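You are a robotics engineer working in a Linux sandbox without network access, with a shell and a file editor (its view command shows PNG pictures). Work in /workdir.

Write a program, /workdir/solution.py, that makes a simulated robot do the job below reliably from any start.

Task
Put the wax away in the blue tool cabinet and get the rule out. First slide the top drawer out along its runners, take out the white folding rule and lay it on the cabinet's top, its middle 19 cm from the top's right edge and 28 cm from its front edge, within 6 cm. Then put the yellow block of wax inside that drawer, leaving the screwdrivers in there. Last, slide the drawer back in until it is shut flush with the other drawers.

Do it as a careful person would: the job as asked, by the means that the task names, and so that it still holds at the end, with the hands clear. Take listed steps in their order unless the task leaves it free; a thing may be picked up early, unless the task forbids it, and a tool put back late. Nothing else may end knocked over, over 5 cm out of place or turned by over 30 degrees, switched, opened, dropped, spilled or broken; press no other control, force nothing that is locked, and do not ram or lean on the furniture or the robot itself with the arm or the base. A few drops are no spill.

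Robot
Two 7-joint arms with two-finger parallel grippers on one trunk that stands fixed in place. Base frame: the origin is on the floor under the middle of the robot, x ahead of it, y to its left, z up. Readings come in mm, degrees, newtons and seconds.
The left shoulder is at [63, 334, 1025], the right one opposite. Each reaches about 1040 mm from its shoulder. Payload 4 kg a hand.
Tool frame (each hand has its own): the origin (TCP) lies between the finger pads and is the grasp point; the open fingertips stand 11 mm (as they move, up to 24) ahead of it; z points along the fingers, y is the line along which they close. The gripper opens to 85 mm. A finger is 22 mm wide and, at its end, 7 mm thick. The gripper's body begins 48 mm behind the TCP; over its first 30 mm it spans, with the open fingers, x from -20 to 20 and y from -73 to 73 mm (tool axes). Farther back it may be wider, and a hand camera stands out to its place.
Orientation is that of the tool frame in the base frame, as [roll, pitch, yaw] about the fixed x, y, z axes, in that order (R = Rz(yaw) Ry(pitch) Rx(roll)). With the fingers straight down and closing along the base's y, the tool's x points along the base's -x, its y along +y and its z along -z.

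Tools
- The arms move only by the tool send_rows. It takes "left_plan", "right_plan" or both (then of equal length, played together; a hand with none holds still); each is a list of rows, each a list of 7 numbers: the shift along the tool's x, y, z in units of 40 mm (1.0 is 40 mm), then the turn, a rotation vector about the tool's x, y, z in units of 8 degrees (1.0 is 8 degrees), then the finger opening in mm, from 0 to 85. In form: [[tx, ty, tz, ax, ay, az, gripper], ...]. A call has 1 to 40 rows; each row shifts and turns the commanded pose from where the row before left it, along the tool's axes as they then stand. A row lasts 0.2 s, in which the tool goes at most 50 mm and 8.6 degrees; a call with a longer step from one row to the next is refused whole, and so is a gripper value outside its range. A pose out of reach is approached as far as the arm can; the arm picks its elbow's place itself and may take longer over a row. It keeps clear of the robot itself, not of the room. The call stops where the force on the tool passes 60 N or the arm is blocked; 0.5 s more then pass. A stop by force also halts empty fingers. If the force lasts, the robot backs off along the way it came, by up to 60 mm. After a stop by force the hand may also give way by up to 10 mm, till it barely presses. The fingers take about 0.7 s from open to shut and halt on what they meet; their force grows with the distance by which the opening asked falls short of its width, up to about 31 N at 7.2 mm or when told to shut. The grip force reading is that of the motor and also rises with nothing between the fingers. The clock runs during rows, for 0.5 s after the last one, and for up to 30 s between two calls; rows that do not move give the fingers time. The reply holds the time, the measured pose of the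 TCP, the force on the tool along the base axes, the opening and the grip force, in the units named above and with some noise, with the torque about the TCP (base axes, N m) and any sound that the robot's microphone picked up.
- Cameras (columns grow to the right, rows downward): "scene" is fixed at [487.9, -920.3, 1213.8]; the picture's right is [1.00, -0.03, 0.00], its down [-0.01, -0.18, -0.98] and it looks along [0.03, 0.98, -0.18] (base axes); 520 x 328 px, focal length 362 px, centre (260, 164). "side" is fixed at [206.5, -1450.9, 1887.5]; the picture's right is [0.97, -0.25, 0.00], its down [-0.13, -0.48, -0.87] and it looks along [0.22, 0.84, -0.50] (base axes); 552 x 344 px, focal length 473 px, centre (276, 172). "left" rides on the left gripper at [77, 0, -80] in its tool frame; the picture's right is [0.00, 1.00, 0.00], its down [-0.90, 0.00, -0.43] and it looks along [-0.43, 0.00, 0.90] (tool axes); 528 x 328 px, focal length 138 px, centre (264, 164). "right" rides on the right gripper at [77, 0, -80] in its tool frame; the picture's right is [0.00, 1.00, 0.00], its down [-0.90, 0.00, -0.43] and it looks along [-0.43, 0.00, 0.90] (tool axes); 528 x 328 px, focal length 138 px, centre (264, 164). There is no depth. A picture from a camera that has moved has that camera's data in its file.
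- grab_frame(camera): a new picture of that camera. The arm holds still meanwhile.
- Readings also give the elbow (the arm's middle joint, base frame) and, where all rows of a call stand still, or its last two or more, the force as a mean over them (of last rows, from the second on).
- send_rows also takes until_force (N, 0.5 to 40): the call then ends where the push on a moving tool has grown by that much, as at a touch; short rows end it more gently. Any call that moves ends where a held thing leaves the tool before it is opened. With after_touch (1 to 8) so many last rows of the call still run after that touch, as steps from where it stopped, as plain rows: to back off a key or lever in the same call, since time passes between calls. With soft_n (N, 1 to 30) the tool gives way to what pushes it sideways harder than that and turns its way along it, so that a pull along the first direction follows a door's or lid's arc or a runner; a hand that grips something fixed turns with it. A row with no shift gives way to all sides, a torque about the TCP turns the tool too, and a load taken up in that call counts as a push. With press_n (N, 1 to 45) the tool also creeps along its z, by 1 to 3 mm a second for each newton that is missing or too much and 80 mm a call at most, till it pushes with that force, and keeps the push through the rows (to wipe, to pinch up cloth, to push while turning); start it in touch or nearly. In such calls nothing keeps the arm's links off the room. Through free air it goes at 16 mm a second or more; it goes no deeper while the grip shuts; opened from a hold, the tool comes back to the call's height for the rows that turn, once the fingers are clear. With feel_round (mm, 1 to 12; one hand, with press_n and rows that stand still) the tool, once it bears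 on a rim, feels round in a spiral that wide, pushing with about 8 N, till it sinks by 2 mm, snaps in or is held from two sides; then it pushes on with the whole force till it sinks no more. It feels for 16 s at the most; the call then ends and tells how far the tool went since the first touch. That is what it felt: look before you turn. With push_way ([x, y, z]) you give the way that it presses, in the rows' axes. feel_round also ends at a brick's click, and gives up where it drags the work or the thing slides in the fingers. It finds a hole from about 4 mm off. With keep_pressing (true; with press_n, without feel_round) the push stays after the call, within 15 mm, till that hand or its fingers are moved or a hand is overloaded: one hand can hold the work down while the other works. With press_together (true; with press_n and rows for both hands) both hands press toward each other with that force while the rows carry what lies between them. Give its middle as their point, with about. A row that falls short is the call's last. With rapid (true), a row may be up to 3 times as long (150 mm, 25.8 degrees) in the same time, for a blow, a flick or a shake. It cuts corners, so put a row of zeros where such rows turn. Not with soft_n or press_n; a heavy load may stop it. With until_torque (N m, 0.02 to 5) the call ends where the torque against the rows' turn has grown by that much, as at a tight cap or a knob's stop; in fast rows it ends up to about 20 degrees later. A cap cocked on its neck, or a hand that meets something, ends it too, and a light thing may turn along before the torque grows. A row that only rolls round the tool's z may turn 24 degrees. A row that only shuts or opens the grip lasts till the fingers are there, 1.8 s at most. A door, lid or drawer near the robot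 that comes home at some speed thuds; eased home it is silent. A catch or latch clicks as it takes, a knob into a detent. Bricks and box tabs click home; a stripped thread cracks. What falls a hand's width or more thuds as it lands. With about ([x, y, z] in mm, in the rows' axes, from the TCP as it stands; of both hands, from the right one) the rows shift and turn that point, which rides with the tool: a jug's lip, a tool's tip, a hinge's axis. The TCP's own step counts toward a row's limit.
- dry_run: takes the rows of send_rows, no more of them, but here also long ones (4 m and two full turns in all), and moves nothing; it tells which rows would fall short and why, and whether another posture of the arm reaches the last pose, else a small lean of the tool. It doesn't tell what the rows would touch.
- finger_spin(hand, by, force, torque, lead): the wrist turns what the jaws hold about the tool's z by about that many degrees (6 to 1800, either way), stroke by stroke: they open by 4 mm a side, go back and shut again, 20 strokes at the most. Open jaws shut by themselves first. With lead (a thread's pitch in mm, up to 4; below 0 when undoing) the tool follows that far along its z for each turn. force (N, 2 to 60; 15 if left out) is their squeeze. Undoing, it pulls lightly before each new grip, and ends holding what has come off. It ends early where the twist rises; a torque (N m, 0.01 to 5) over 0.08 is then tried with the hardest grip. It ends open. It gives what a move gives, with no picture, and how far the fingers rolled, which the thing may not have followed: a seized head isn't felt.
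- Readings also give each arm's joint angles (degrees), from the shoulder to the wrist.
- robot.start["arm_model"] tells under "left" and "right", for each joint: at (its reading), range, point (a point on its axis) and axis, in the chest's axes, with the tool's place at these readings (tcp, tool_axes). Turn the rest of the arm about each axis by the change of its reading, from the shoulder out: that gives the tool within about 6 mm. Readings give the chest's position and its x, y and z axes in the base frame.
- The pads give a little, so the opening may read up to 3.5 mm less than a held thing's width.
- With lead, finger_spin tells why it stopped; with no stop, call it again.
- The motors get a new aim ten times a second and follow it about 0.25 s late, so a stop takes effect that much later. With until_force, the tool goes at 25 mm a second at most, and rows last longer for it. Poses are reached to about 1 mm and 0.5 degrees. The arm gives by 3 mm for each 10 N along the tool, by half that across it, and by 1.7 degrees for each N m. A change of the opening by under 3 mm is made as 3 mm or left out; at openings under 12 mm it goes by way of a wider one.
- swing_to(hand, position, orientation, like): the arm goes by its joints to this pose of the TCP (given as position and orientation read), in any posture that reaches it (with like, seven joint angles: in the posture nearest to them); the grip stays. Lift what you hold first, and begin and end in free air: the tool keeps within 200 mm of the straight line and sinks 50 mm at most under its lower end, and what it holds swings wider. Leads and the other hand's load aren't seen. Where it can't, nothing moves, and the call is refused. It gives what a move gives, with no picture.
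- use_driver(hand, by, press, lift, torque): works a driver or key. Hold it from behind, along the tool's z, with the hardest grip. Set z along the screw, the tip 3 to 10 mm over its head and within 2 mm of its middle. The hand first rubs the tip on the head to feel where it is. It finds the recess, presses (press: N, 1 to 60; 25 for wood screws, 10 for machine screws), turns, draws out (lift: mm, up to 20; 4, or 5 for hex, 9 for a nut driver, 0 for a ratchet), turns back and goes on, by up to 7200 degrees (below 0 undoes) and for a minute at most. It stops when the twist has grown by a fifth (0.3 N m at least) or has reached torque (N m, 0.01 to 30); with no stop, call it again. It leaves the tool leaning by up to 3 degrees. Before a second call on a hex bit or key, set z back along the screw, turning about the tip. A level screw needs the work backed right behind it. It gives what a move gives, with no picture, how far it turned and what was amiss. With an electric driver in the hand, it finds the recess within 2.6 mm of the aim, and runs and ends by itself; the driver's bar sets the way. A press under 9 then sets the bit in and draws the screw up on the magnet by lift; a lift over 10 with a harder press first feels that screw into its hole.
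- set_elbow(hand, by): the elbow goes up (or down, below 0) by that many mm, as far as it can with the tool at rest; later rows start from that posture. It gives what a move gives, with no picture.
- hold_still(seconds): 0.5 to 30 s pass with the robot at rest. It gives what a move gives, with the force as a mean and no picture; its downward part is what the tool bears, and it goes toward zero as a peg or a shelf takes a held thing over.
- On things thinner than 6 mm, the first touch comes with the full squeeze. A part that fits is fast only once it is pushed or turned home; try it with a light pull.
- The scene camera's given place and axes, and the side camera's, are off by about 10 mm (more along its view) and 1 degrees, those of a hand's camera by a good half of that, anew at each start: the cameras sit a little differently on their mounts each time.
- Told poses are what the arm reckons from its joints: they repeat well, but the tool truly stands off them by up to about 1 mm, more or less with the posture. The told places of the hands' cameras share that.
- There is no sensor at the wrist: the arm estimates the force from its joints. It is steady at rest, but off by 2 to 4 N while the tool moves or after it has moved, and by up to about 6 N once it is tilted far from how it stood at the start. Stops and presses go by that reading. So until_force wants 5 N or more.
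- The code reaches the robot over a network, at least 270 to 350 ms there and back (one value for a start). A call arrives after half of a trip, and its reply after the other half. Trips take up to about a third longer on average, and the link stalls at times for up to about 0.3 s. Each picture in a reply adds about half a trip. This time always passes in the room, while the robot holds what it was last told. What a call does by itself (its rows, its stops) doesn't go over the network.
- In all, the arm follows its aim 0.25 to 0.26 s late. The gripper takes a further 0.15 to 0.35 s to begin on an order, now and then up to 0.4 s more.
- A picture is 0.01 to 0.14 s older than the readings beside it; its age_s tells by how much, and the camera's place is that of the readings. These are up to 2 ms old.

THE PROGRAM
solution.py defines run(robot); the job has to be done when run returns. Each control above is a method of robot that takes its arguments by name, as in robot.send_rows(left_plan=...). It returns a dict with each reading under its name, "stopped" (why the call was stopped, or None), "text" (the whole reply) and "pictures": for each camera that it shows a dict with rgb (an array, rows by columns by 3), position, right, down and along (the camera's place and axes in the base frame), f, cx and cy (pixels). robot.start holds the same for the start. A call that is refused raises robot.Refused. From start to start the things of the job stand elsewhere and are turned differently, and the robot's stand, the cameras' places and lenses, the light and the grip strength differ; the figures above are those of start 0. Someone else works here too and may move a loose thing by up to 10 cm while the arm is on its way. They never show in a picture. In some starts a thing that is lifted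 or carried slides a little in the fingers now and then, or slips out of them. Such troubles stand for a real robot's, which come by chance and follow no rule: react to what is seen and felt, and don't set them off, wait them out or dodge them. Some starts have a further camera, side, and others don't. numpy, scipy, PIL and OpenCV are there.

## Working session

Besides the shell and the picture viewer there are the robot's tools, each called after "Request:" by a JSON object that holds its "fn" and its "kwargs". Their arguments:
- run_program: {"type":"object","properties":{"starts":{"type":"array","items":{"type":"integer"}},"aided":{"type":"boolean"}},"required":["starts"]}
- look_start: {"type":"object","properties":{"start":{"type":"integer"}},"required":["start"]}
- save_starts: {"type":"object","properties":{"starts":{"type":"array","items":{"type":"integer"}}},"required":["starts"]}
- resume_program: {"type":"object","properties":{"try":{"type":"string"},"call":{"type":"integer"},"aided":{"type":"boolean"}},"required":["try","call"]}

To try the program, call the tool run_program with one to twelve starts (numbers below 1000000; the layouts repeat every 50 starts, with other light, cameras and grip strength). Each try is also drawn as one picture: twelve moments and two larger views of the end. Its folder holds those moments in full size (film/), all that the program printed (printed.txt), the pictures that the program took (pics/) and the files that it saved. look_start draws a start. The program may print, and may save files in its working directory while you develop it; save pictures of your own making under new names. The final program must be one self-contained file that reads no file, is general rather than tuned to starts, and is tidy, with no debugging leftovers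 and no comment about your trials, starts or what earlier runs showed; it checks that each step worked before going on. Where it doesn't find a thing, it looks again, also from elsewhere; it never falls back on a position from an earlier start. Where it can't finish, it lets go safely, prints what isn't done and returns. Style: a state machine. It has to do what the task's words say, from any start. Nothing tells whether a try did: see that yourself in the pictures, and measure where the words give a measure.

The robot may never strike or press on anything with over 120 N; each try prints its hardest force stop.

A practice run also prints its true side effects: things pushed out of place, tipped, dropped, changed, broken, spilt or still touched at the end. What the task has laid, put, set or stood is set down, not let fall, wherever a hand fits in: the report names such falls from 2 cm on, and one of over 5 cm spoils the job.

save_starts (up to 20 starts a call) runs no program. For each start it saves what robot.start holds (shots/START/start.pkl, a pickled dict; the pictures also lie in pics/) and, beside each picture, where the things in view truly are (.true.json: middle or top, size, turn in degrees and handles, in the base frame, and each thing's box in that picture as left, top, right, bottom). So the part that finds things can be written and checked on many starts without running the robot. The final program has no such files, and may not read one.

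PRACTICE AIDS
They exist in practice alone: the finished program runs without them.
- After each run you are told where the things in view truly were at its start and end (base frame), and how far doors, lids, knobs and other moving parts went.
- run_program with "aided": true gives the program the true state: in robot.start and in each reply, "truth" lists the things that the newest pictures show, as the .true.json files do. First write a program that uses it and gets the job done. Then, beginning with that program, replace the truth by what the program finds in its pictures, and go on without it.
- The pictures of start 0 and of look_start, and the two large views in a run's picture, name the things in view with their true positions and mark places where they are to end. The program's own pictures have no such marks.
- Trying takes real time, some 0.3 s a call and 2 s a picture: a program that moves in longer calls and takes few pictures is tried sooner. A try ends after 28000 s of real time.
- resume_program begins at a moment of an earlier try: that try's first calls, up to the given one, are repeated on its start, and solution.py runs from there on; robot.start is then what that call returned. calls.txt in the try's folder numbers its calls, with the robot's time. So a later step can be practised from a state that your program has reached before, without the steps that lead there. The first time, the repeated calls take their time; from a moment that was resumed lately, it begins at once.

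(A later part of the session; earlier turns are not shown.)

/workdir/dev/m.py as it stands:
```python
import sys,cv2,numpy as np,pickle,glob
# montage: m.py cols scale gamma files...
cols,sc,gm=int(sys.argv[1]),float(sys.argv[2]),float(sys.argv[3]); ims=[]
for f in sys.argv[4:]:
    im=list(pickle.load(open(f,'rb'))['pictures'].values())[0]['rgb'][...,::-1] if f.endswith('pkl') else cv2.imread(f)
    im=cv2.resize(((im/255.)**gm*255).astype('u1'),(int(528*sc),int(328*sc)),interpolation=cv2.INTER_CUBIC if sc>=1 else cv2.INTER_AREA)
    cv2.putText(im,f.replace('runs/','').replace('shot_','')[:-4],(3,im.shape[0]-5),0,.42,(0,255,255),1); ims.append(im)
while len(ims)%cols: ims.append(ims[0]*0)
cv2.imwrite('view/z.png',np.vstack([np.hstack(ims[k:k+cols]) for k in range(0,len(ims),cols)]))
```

View /workdir/view/z.png

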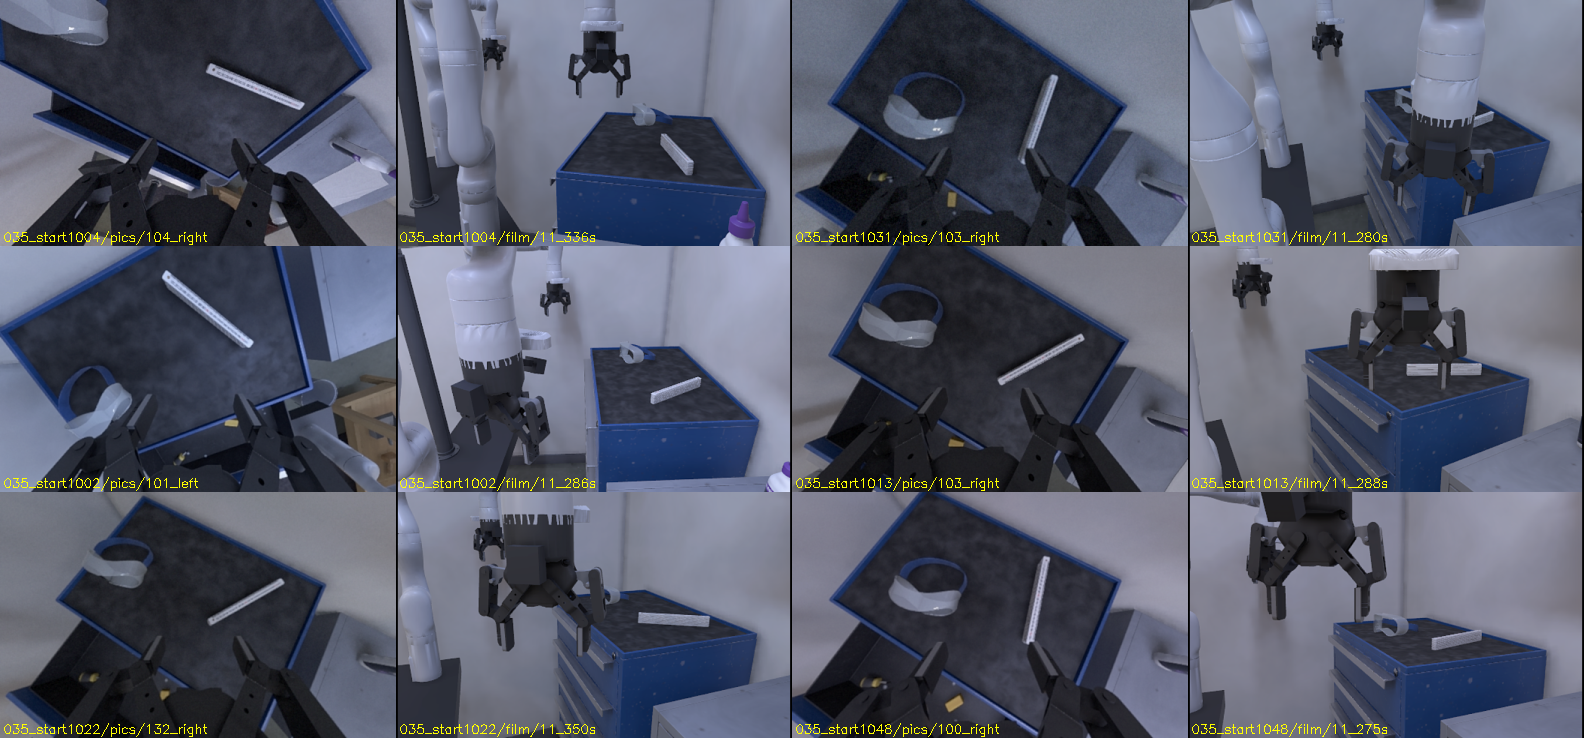

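Request:
{"fn": "run_program", "kwargs": {"starts": [2054,2095,2040,2043,2006,2009,2015,2024,2033,2037]}}

```text
start 2054: the program ran to its end; ended at 384 s after 103 calls; force stops 0; side effects: none; picture: runs/036_start2054/film.png
truly, at the start (base frame, mm): top tool cabinet drawer middle [537.0, -324.0, 841.0], slid to 0.0 (shut 0.0, open 375.0); tool cabinet top top [614.0, -402.0, 960.0], turned -135.0 degrees; beeswax block middle [497.0, -313.0, 971.0], turned 124.0 degrees; safety goggles middle [761.0, -228.0, 997.0], turned -120.0 degrees
truly, at the end (base frame, mm): top tool cabinet drawer middle [537.0, -324.0, 841.0], slid to -0.0 (shut 0.0, open 375.0); folding rule middle [539.0, -552.0, 977.0], turned -121.0 degrees; tool cabinet top top [614.0, -402.0, 960.0], turned -135.0 degrees; beeswax block middle [520.0, -320.0, 810.0], turned -105.0 degrees
truly, parts that move: top tool cabinet drawer slides from 0 (shut) to 375 (open) mm: 0 at the start, 0 to 162.7 on the way, -0 at the end; second tool cabinet drawer slides from 0 (shut) to 375 (open) mm: 0 at the start, 0 to 0 on the way, 0 at the end; third tool cabinet drawer slides from 0 (shut) to 375 (open) mm: 0 at the start, 0 to 0 on the way, 0 at the end
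SET_DOWN: the rule bears too soon
SET_DOWN: stopped in row 5 (right hand): the held thing left the tool; the commanded pose is now the measured one
The job is done.

start 2095: the program ran to its end; ended at 399 s after 101 calls; force stops 0; side effects: none; picture: runs/036_start2095/film.png
truly, at the start (base frame, mm): top tool cabinet drawer middle [537.0, -324.0, 841.0], slid to 0.0 (shut 0.0, open 375.0); tool cabinet top top [614.0, -402.0, 960.0], turned -135.0 degrees; beeswax block middle [402.0, -347.0, 971.0], turned -80.0 degrees; safety goggles middle [625.0, -271.0, 997.0], turned -120.0 degrees; glue bottle middle [267.0, -904.0, 987.0], turned -135.0 degrees
truly, at the end (base frame, mm): top tool cabinet drawer middle [537.0, -324.0, 841.0], slid to -0.0 (shut 0.0, open 375.0); folding rule middle [542.0, -546.0, 977.0], turned 45.0 degrees; tool cabinet top top [614.0, -402.0, 960.0], turned -135.0 degrees; beeswax block middle [519.0, -318.0, 810.0], turned 75.0 degrees; safety goggles middle [625.0, -271.0, 997.0], turned -120.0 degrees
truly, parts that move: top tool cabinet drawer slides from 0 (shut) to 375 (open) mm: 0 at the start, 0 to 162.7 on the way, -0 at the end; second tool cabinet drawer slides from 0 (shut) to 375 (open) mm: 0 at the start, 0 to 0 on the way, 0 at the end; third tool cabinet drawer slides from 0 (shut) to 375 (open) mm: 0 at the start, 0 to 0 on the way, 0 at the end
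SET_DOWN: stopped in row 30 (right hand): the held thing left the tool; the commanded pose is now the measured one
The job is done.

start 2040: the program ran to its end; ended at 275 s after 88 calls; force stops 0; side effects: none; picture: runs/036_start2040/film.png
truly, at the start (base frame, mm): top tool cabinet drawer middle [609.0, 150.0, 841.0], slid to 0.0 (shut 0.0, open 375.0); tool cabinet top top [718.0, 150.0, 960.0], turned -90.0 degrees; beeswax block middle [740.0, 241.0, 971.0], turned 89.0 degrees; safety goggles middle [699.0, 396.0, 997.0], turned -75.0 degrees
truly, at the end (base frame, mm): top tool cabinet drawer middle [609.0, 150.0, 841.0], slid to -0.0 (shut 0.0, open 375.0); folding rule middle [768.0, -4.0, 977.0], turned 150.0 degrees; tool cabinet top top [718.0, 150.0, 960.0], turned -90.0 degrees; beeswax block middle [658.0, 48.0, 810.0], turned 120.0 degrees; safety goggles middle [699.0, 396.0, 997.0], turned -75.0 degrees
truly, parts that move: top tool cabinet drawer slides from 0 (shut) to 375 (open) mm: 0 at the start, 0 to 315.4 on the way, -0 at the end; second tool cabinet drawer slides from 0 (shut) to 375 (open) mm: 0 at the start, 0 to 0 on the way, 0 at the end; third tool cabinet drawer slides from 0 (shut) to 375 (open) mm: 0 at the start, 0 to 0 on the way, 0 at the end
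The job is done.

start 2043: the program ran to its end; ended at 300 s after 95 calls; force stops 0; side effects: none; picture: runs/036_start2043/film.png
truly, at the start (base frame, mm): top tool cabinet drawer middle [609.0, 150.0, 841.0], slid to 0.0 (shut 0.0, open 375.0); tool cabinet top top [718.0, 150.0, 960.0], turned -90.0 degrees; beeswax block middle [522.0, -76.0, 971.0], turned -100.0 degrees; safety goggles middle [615.0, 250.0, 997.0], turned -75.0 degrees
truly, at the end (base frame, mm): top tool cabinet drawer middle [609.0, 150.0, 841.0], slid to -0.0 (shut 0.0, open 375.0); folding rule middle [768.0, 0.0, 977.0], turned -135.0 degrees; tool cabinet top top [718.0, 150.0, 960.0], turned -90.0 degrees; beeswax block middle [658.0, 48.0, 810.0], turned -45.0 degrees; safety goggles middle [615.0, 250.0, 997.0], turned -75.0 degrees
truly, parts that move: top tool cabinet drawer slides from 0 (shut) to 375 (open) mm: 0 at the start, 0 to 313.8 on the way, -0 at the end; second tool cabinet drawer slides from 0 (shut) to 375 (open) mm: 0 at the start, 0 to 0 on the way, 0 at the end; third tool cabinet drawer slides from 0 (shut) to 375 (open) mm: 0 at the start, 0 to 0 on the way, 0 at the end
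PICK_UP: the wax isn't seen where it was
The job is done.

start 2006: the program ran to its end; ended at 265 s after 84 calls; force stops 0; side effects: none; picture: runs/036_start2006/film.png
truly, at the start (base frame, mm): top tool cabinet drawer middle [609.0, 100.0, 841.0], slid to 0.0 (shut 0.0, open 375.0); tool cabinet top top [718.0, 100.0, 960.0], turned -90.0 degrees; beeswax block middle [596.0, -116.0, 971.0], turned -129.0 degrees; safety goggles middle [699.0, 231.0, 997.0], turned -75.0 degrees
truly, at the end (base frame, mm): top tool cabinet drawer middle [609.0, 100.0, 841.0], slid to -0.0 (shut 0.0, open 375.0); folding rule middle [772.0, -47.0, 977.0], turned -150.0 degrees; tool cabinet top top [718.0, 100.0, 960.0], turned -90.0 degrees; beeswax block middle [659.0, -2.0, 810.0], turned -105.0 degrees
truly, parts that move: top tool cabinet drawer slides from 0 (shut) to 375 (open) mm: 0 at the start, 0 to 316.3 on the way, -0 at the end; second tool cabinet drawer slides from 0 (shut) to 375 (open) mm: 0 at the start, 0 to 0 on the way, 0 at the end; third tool cabinet drawer slides from 0 (shut) to 375 (open) mm: 0 at the start, 0 to 0 on the way, 0 at the end
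The job is done.

start 2009: the program ran to its end; ended at 276 s after 88 calls; force stops 0; side effects: none; picture: runs/036_start2009/film.png
truly, at the start (base frame, mm): top tool cabinet drawer middle [609.0, 150.0, 841.0], slid to 0.0 (shut 0.0, open 375.0); tool cabinet top top [718.0, 150.0, 960.0], turned -90.0 degrees; beeswax block middle [610.0, 93.0, 971.0], turned -2.0 degrees; safety goggles middle [699.0, 292.0, 997.0], turned -75.0 degrees
truly, at the end (base frame, mm): top tool cabinet drawer middle [609.0, 150.0, 841.0], slid to -0.0 (shut 0.0, open 375.0); folding rule middle [768.0, 0.0, 977.0], turned -135.0 degrees; tool cabinet top top [718.0, 150.0, 960.0], turned -90.0 degrees; beeswax block middle [660.0, 48.0, 810.0], turned -30.0 degrees; safety goggles middle [699.0, 292.0, 997.0], turned -75.0 degrees
truly, parts that move: top tool cabinet drawer slides from 0 (shut) to 375 (open) mm: 0 at the start, 0 to 314 on the way, -0 at the end; second tool cabinet drawer slides from 0 (shut) to 375 (open) mm: 0 at the start, 0 to 0 on the way, 0 at the end; third tool cabinet drawer slides from 0 (shut) to 375 (open) mm: 0 at the start, 0 to 0 on the way, 0 at the end
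The job is done.

start 2015: the program ran to its end; ended at 379 s after 120 calls; force stops 0; side effects: none; picture: runs/036_start2015/film.png
truly, at the start (base frame, mm): top tool cabinet drawer middle [609.0, 150.0, 841.0], slid to 0.0 (shut 0.0, open 375.0); tool cabinet top top [718.0, 150.0, 960.0], turned -90.0 degrees; beeswax block middle [585.0, 188.0, 971.0], turned 70.0 degrees; safety goggles middle [699.0, 370.0, 997.0], turned -75.0 degrees
truly, at the end (base frame, mm): top tool cabinet drawer middle [609.0, 150.0, 841.0], slid to -0.0 (shut 0.0, open 375.0); folding rule middle [773.0, -2.0, 977.0], turned -180.0 degrees; tool cabinet top top [718.0, 150.0, 960.0], turned -90.0 degrees; beeswax block middle [657.0, 46.0, 810.0], turned 45.0 degrees; safety goggles middle [699.0, 370.0, 997.0], turned -75.0 degrees
truly, parts that move: top tool cabinet drawer slides from 0 (shut) to 375 (open) mm: 0 at the start, 0 to 312.1 on the way, -0 at the end; second tool cabinet drawer slides from 0 (shut) to 375 (open) mm: 0 at the start, 0 to 0 on the way, 0 at the end; third tool cabinet drawer slides from 0 (shut) to 375 (open) mm: 0 at the start, 0 to 0 on the way, 0 at the end
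PICK_UP: the wax lies elsewhere now
SET_DOWN: stopped in row 18 (left hand): the held thing left the tool; the commanded pose is now the measured one
SET_DOWN: stopped in row 15 (left hand): the held thing left the tool; the commanded pose is now the measured one
The job is done.

start 2024: the program ran to its end; ended at 260 s after 86 calls; force stops 0; side effects: none; picture: runs/036_start2024/film.png
truly, at the start (base frame, mm): top tool cabinet drawer middle [609.0, 150.0, 841.0], slid to 0.0 (shut 0.0, open 375.0); tool cabinet top top [718.0, 150.0, 960.0], turned -90.0 degrees; beeswax block middle [625.0, 192.0, 971.0], turned 174.0 degrees; safety goggles middle [699.0, 372.0, 997.0], turned -75.0 degrees
truly, at the end (base frame, mm): top tool cabinet drawer middle [609.0, 150.0, 841.0], slid to -0.0 (shut 0.0, open 375.0); folding rule middle [774.0, 0.0, 977.0], turned 166.0 degrees; tool cabinet top top [718.0, 150.0, 960.0], turned -90.0 degrees; beeswax block middle [661.0, 45.0, 810.0], turned 151.0 degrees; safety goggles middle [699.0, 372.0, 997.0], turned -75.0 degrees
truly, parts that move: top tool cabinet drawer slides from 0 (shut) to 375 (open) mm: 0 at the start, 0 to 313.1 on the way, -0 at the end; second tool cabinet drawer slides from 0 (shut) to 375 (open) mm: 0 at the start, 0 to 0 on the way, 0 at the end; third tool cabinet drawer slides from 0 (shut) to 375 (open) mm: 0 at the start, 0 to 0 on the way, 0 at the end
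The job is done.

start 2033: the program ran to its end; ended at 310 s after 98 calls; force stops 0; side effects: none; picture: runs/036_start2033/film.png
truly, at the start (base frame, mm): top tool cabinet drawer middle [609.0, 100.0, 841.0], slid to 0.0 (shut 0.0, open 375.0); tool cabinet top top [718.0, 100.0, 960.0], turned -90.0 degrees; beeswax block middle [593.0, -152.0, 971.0], turned -179.0 degrees; safety goggles middle [641.0, 200.0, 997.0], turned -75.0 degrees
truly, at the end (base frame, mm): top tool cabinet drawer middle [609.0, 100.0, 841.0], slid to -0.0 (shut 0.0, open 375.0); folding rule middle [770.0, -52.0, 977.0], turned -30.0 degrees; tool cabinet top top [718.0, 100.0, 960.0], turned -90.0 degrees; beeswax block middle [660.0, -1.0, 810.0], turned -150.0 degrees; safety goggles middle [641.0, 200.0, 997.0], turned -75.0 degrees
truly, parts that move: top tool cabinet drawer slides from 0 (shut) to 375 (open) mm: 0 at the start, 0 to 314.5 on the way, -0 at the end; second tool cabinet drawer slides from 0 (shut) to 375 (open) mm: 0 at the start, 0 to 0 on the way, 0 at the end; third tool cabinet drawer slides from 0 (shut) to 375 (open) mm: 0 at the start, 0 to 0 on the way, 0 at the end
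PICK_UP: stopped in row 14 (left hand): the held thing left the tool; the commanded pose is now the measured one
The job is done.

start 2037: the program ran to its end; ended at 267 s after 86 calls; force stops 0; side effects: none; picture: runs/036_start2037/film.png
truly, at the start (base frame, mm): top tool cabinet drawer middle [659.0, 100.0, 841.0], slid to 0.0 (shut 0.0, open 375.0); tool cabinet top top [768.0, 100.0, 960.0], turned -90.0 degrees; beeswax block middle [853.0, 156.0, 971.0], turned -107.0 degrees; safety goggles middle [749.0, 328.0, 997.0], turned -75.0 degrees
truly, at the end (base frame, mm): top tool cabinet drawer middle [659.0, 100.0, 841.0], slid to -0.0 (shut 0.0, open 375.0); folding rule middle [820.0, -53.0, 977.0], turned 135.0 degrees; tool cabinet top top [768.0, 100.0, 960.0], turned -90.0 degrees; beeswax block middle [708.0, -2.0, 810.0], turned 165.0 degrees
truly, parts that move: top tool cabinet drawer slides from 0 (shut) to 375 (open) mm: 0 at the start, 0 to 314.9 on the way, -0 at the end; second tool cabinet drawer slides from 0 (shut) to 375 (open) mm: 0 at the start, 0 to 0 on the way, 0 at the end; third tool cabinet drawer slides from 0 (shut) to 375 (open) mm: 0 at the start, 0 to 0 on the way, 0 at the end
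The job is done.
```

View /workdir/runs/036_start2054/film.png

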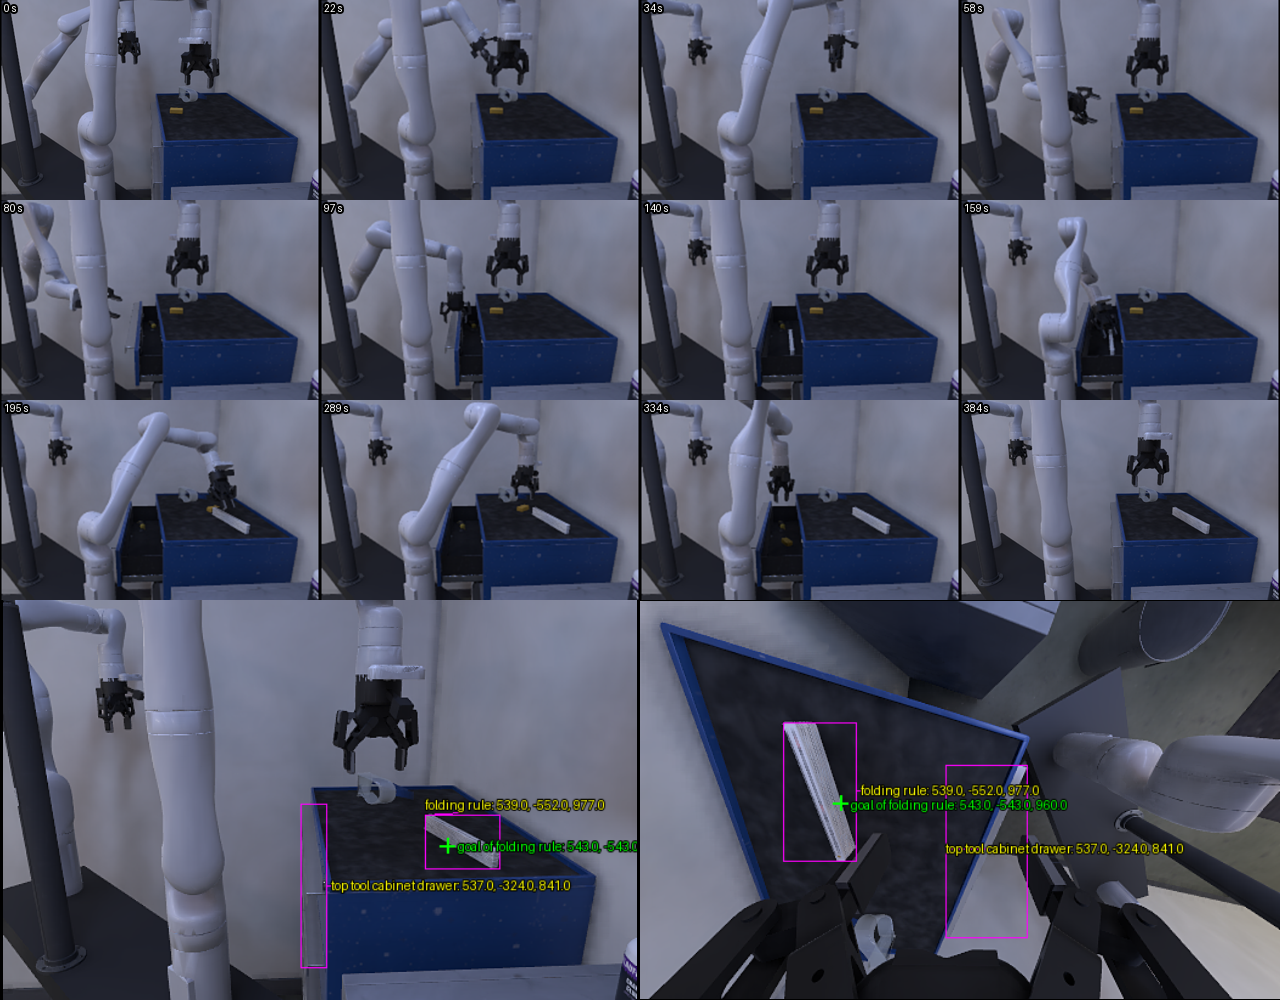

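View /workdir/runs/036_start2095/film.png

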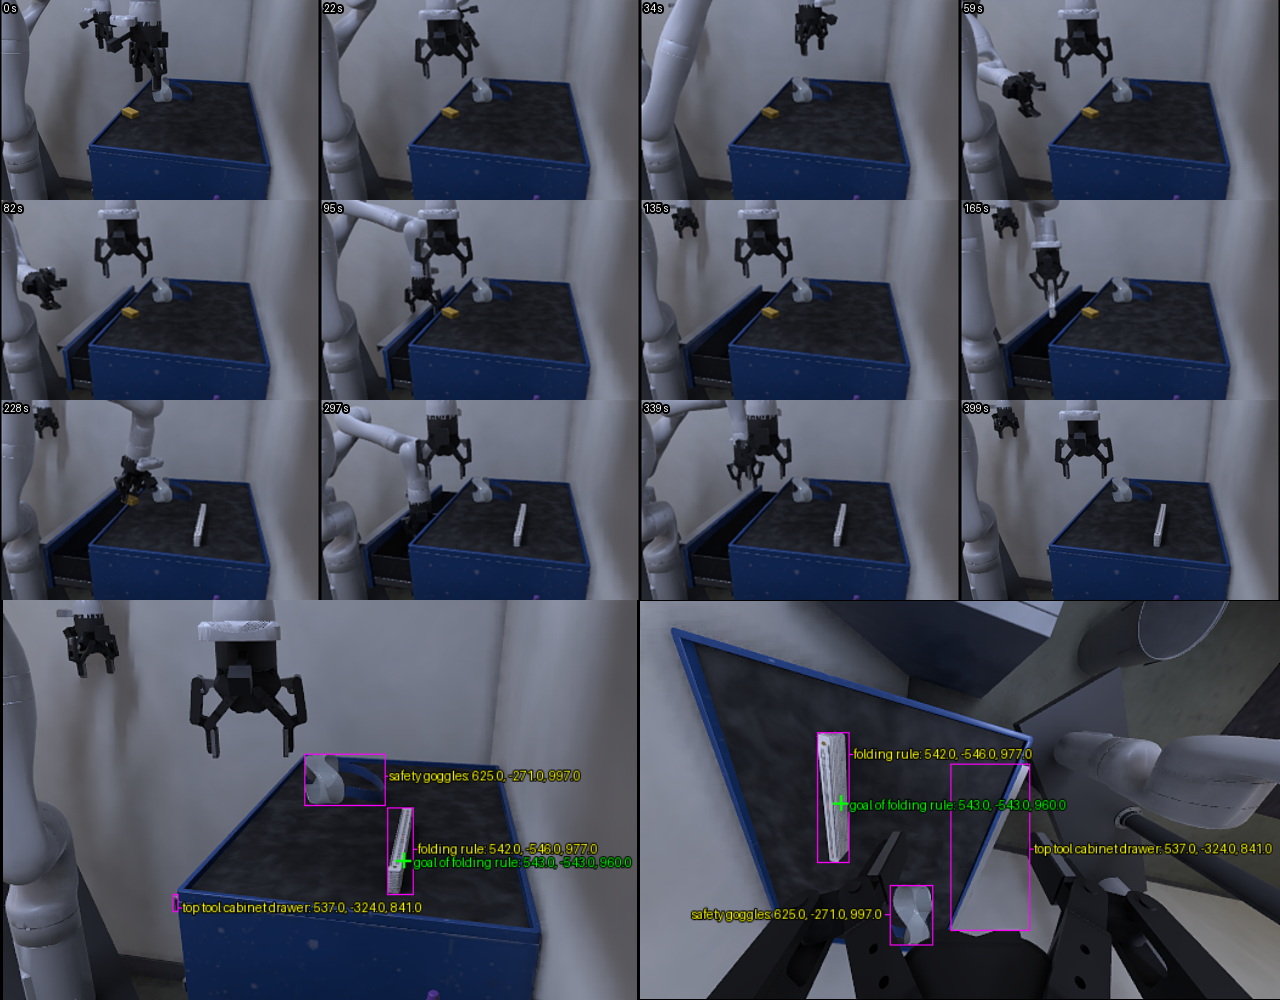

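View /workdir/runs/036_start2015/film.png

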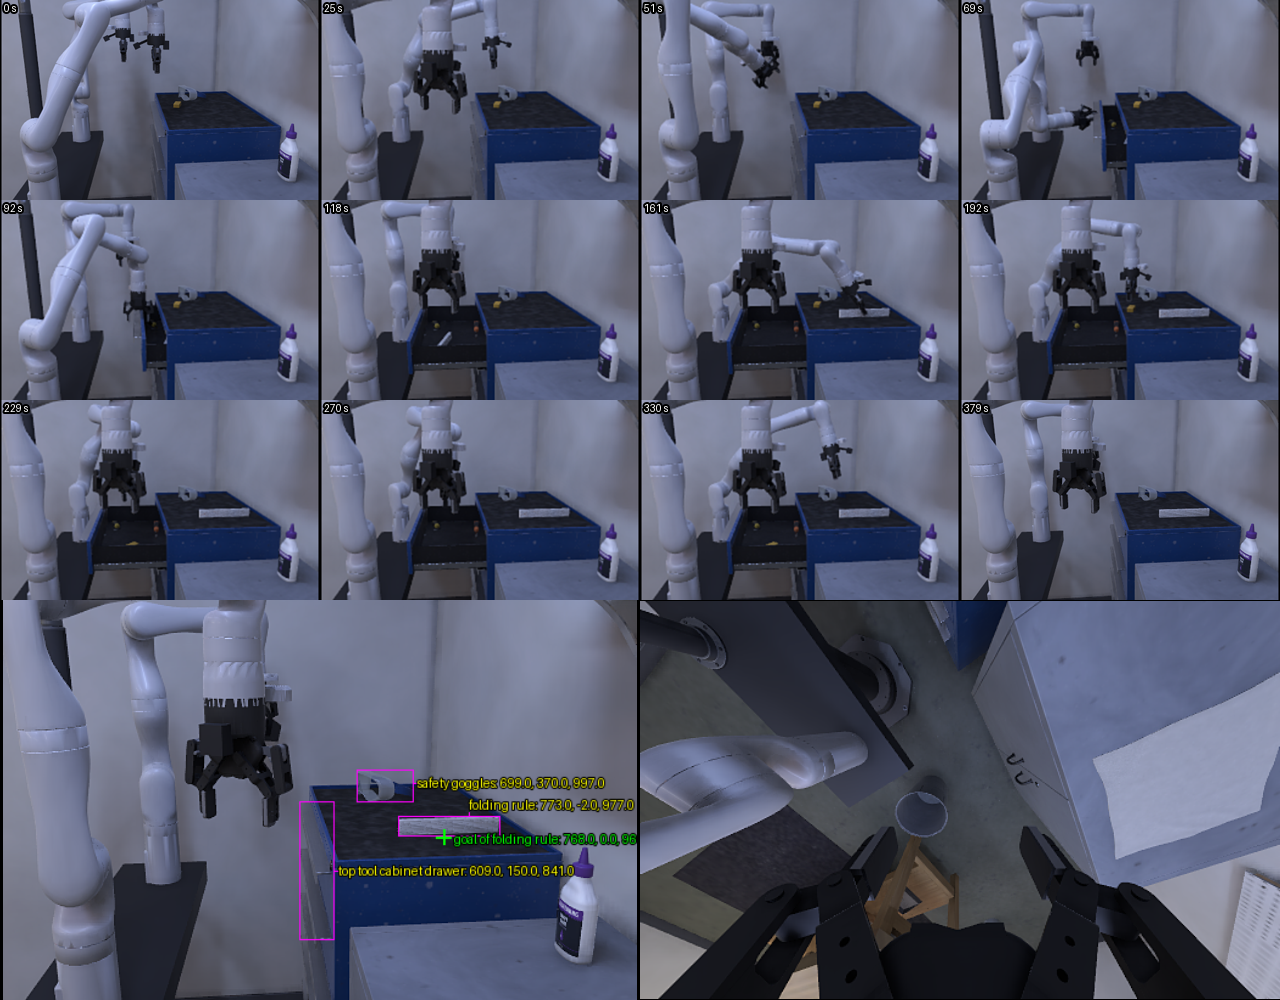

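View /workdir/runs/036_start2033/film.png

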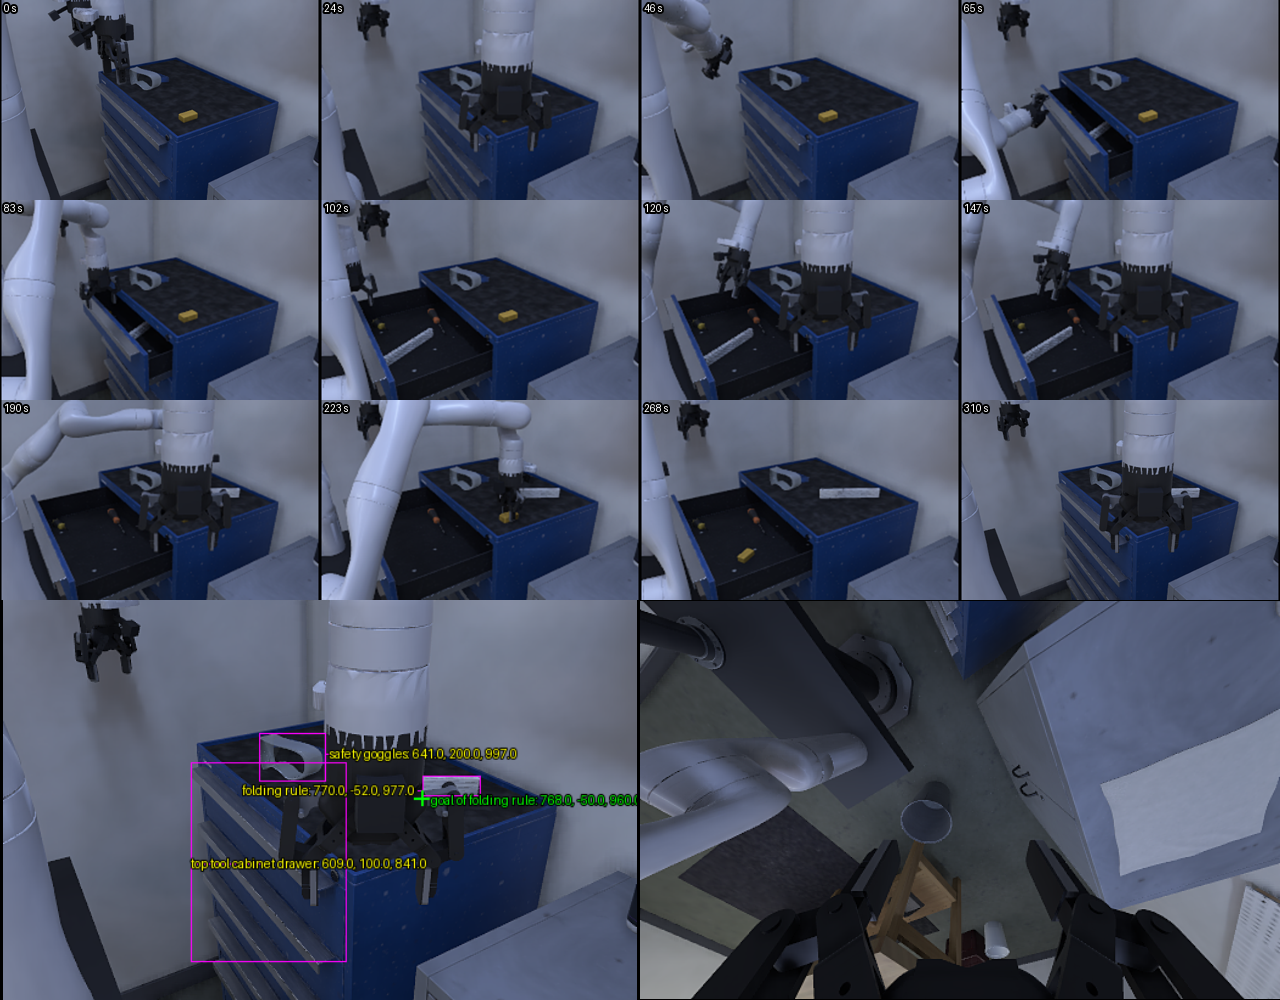

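```bash
cd /workdir
fs=""; for s in 2040 2043 2006 2009 2024 2037; do d=runs/036_start$s; fs="$fs $(ls $d/pics/*.png | tail -2 | head -1) $(ls $d/film/11_*)"; done; python dev/m.py 4 0.75 0.8 $fs; cp view/z.png view/ends036.png
python - <<'E'
import numpy as np
# top centre, turn, rule at the end
R={1004:(614,-402,-135,541,-549),1045:(614,-402,-135,540,-545),1039:(718,150,-90,770,-1),1031:(718,150,-90,770,0),1027:(685,-402,-135,615,-543),1002:(718,150,-90,770,-2),1013:(718,100,-90,773,-56),1018:(718,150,-90,769,-1),1022:(818,150,-90,869,-2),1048:(818,150,-90,872,-3),
2054:(614,-402,-135,539,-552),2095:(614,-402,-135,542,-546),2040:(718,150,-90,768,-4),2043:(718,150,-90,768,0),2006:(718,100,-90,772,-47),2009:(718,150,-90,768,0),2015:(718,150,-90,773,-2),2024:(718,150,-90,774,0),2033:(718,100,-90,770,-52),2037:(768,100,-90,820,-53)}
for s,(x,y,t,rx,ry) in R.items():
    a=np.radians(t+90); i=np.array([np.cos(a),np.sin(a)]); r=np.array([np.sin(a),-np.cos(a)])
    print(s, round(np.linalg.norm(np.array([x,y])+50*i+150*r-(rx,ry)),1), end='; ')
E
md5sum solution.py final_v3.py runs/036_start2037/solution.py
```

```text
1004 6.0; 1045 3.6; 1039 2.2; 1031 2.0; 1027 0.8; 1002 2.8; 1013 7.8; 1018 1.4; 1022 2.2; 1048 5.0; 2054 9.6; 2095 2.9; 2040 4.0; 2043 0.0; 2006 5.0; 2009 0.0; 2015 5.4; 2024 6.0; 2033 2.8; 2037 3.6; db27ca173071c9e45ec550d35907cf66  solution.py
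db27ca173071c9e45ec550d35907cf66  final_v3.py
db27ca173071c9e45ec550d35907cf66  runs/036_start2037/solution.py
```

View /workdir/view/ends036.png

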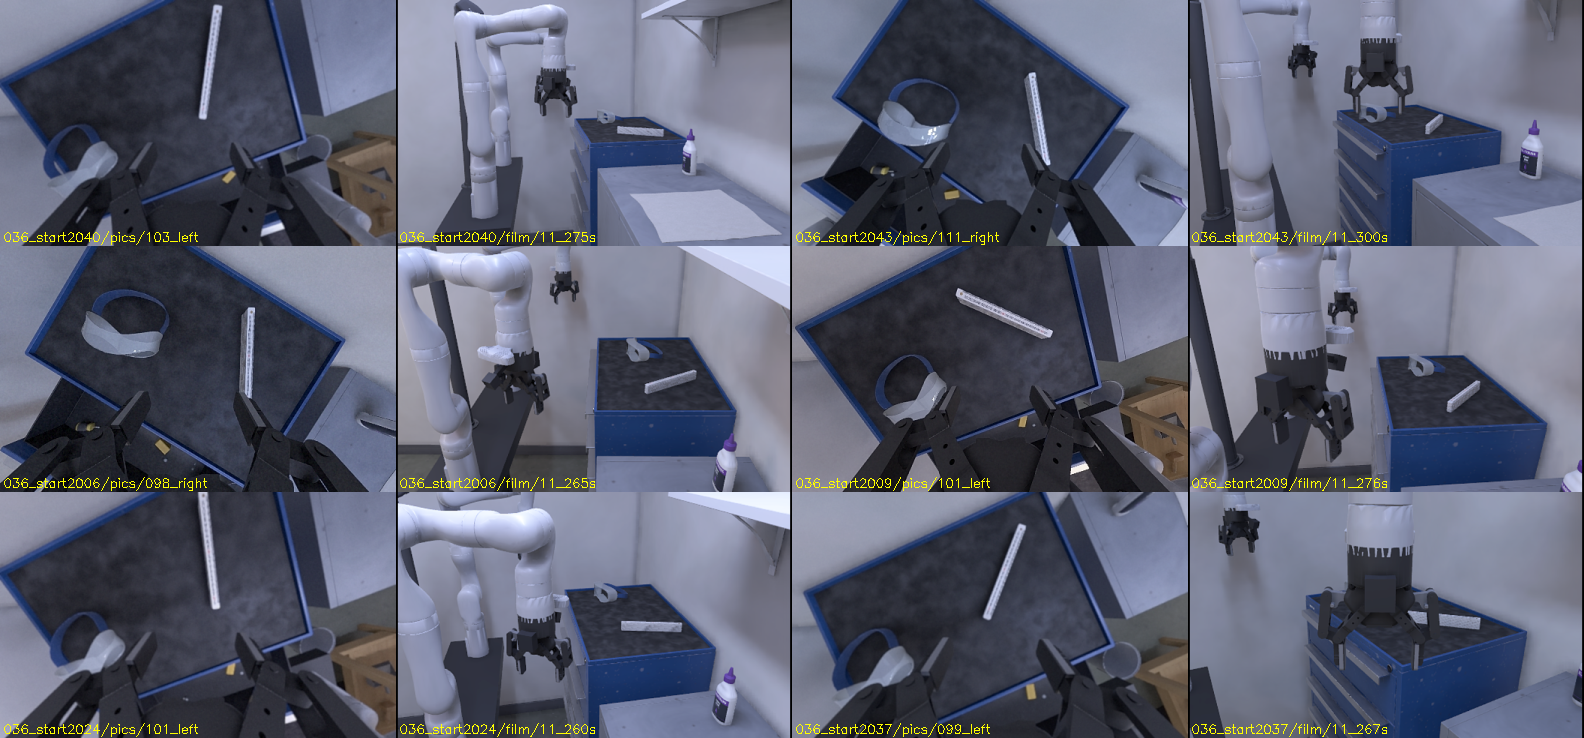

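```bash
cd /workdir && d=runs/036_start2054; ls $d/pics/*.png | xargs -n1 basename | tr '\n' ' '; echo; sed -n 38,82p $d/calls.txt | tr '\n' ';'; echo; python - <<'E'
import glob,json
for f in sorted(glob.glob('/workdir/runs/036_start2054/pics/*.json'))[8:]:
    j=json.load(open(f)); print(f.split('/')[-1], {k:j[k] for k in j if k in('position','time_s')})
E
python dev/m.py 3 1 0.8 $d/film/06_* $d/film/07_* $d/film/08_* $(ls $d/pics/*.png | sed -n 12,20p)
```

```text
000_left.png 000_right.png 000_scene.png 000_side.png 007_left.png 009_left.png 012_left.png 016_right.png 019_right.png 021_right.png 044_left.png 056_left.png 060_right.png 065_right.png 083_right.png 085_right.png 088_right.png 091_right.png 099_right.png 102_right.png 105_right.png 117_right.png 119_right.png 130_right.png 
38 106.2 s send_rows;39 111.1 s send_rows;40 115.2 s send_rows;41 115.5 s grab_frame;42 140.0 s send_rows;43 146.1 s send_rows;44 146.4 s grab_frame;45 149.9 s send_rows;46 158.8 s send_rows;47 159.1 s grab_frame;48 162.9 s send_rows;49 165.0 s send_rows;50 175.3 s send_rows;51 179.9 s send_rows;52 181.4 s send_rows;53 183.6 s send_rows;54 185.0 s hold_still;55 187.2 s send_rows;56 188.3 s send_rows;57 189.8 s send_rows;58 192.0 s send_rows;59 193.6 s send_rows;60 195.4 s send_rows;61 197.7 s send_rows;62 198.0 s grab_frame;63 204.4 s send_rows;64 204.7 s grab_frame;65 236.6 s send_rows;66 236.9 s grab_frame;67 239.9 s send_rows;68 241.4 s send_rows;69 241.8 s grab_frame;70 245.6 s send_rows;71 247.6 s send_rows;72 250.4 s send_rows;73 254.0 s send_rows;74 255.3 s hold_still;75 257.5 s send_rows;76 257.9 s grab_frame;77 289.3 s send_rows;78 289.6 s grab_frame;79 292.7 s send_rows;80 294.2 s send_rows;81 294.6 s grab_frame;82 298.5 s send_rows;
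019_right.json {'position': [583.1, -442.4, 1251.3]}
021_right.json {'position': [549.9, -367.6, 1249.5]}
044_left.json {'position': [428.5, -107.9, 1141.1]}
056_left.json {'position': [354.3, -274.4, 1185.9]}
060_right.json {'position': [376.8, -194.6, 1148.3]}
065_right.json {'position': [405.7, -227.2, 974.3]}
083_right.json {'position': [544.3, -544.2, 1147.8]}
085_right.json {'position': [598.4, -421.9, 1219.1]}
088_right.json {'position': [712.0, -454.0, 1113.2]}
091_right.json {'position': [711.2, -454.2, 1102.4]}
099_right.json {'position': [674.0, -354.2, 1114.9]}
102_right.json {'position': [692.6, -394.8, 1114.7]}
105_right.json {'position': [692.9, -395.1, 1102.3]}
117_right.json {'position': [408.1, -117.1, 1115.4]}
119_right.json {'position': [599.4, -422.5, 1219.3]}
130_right.json {'position': [481.4, -170.2, 1159.8]}
```

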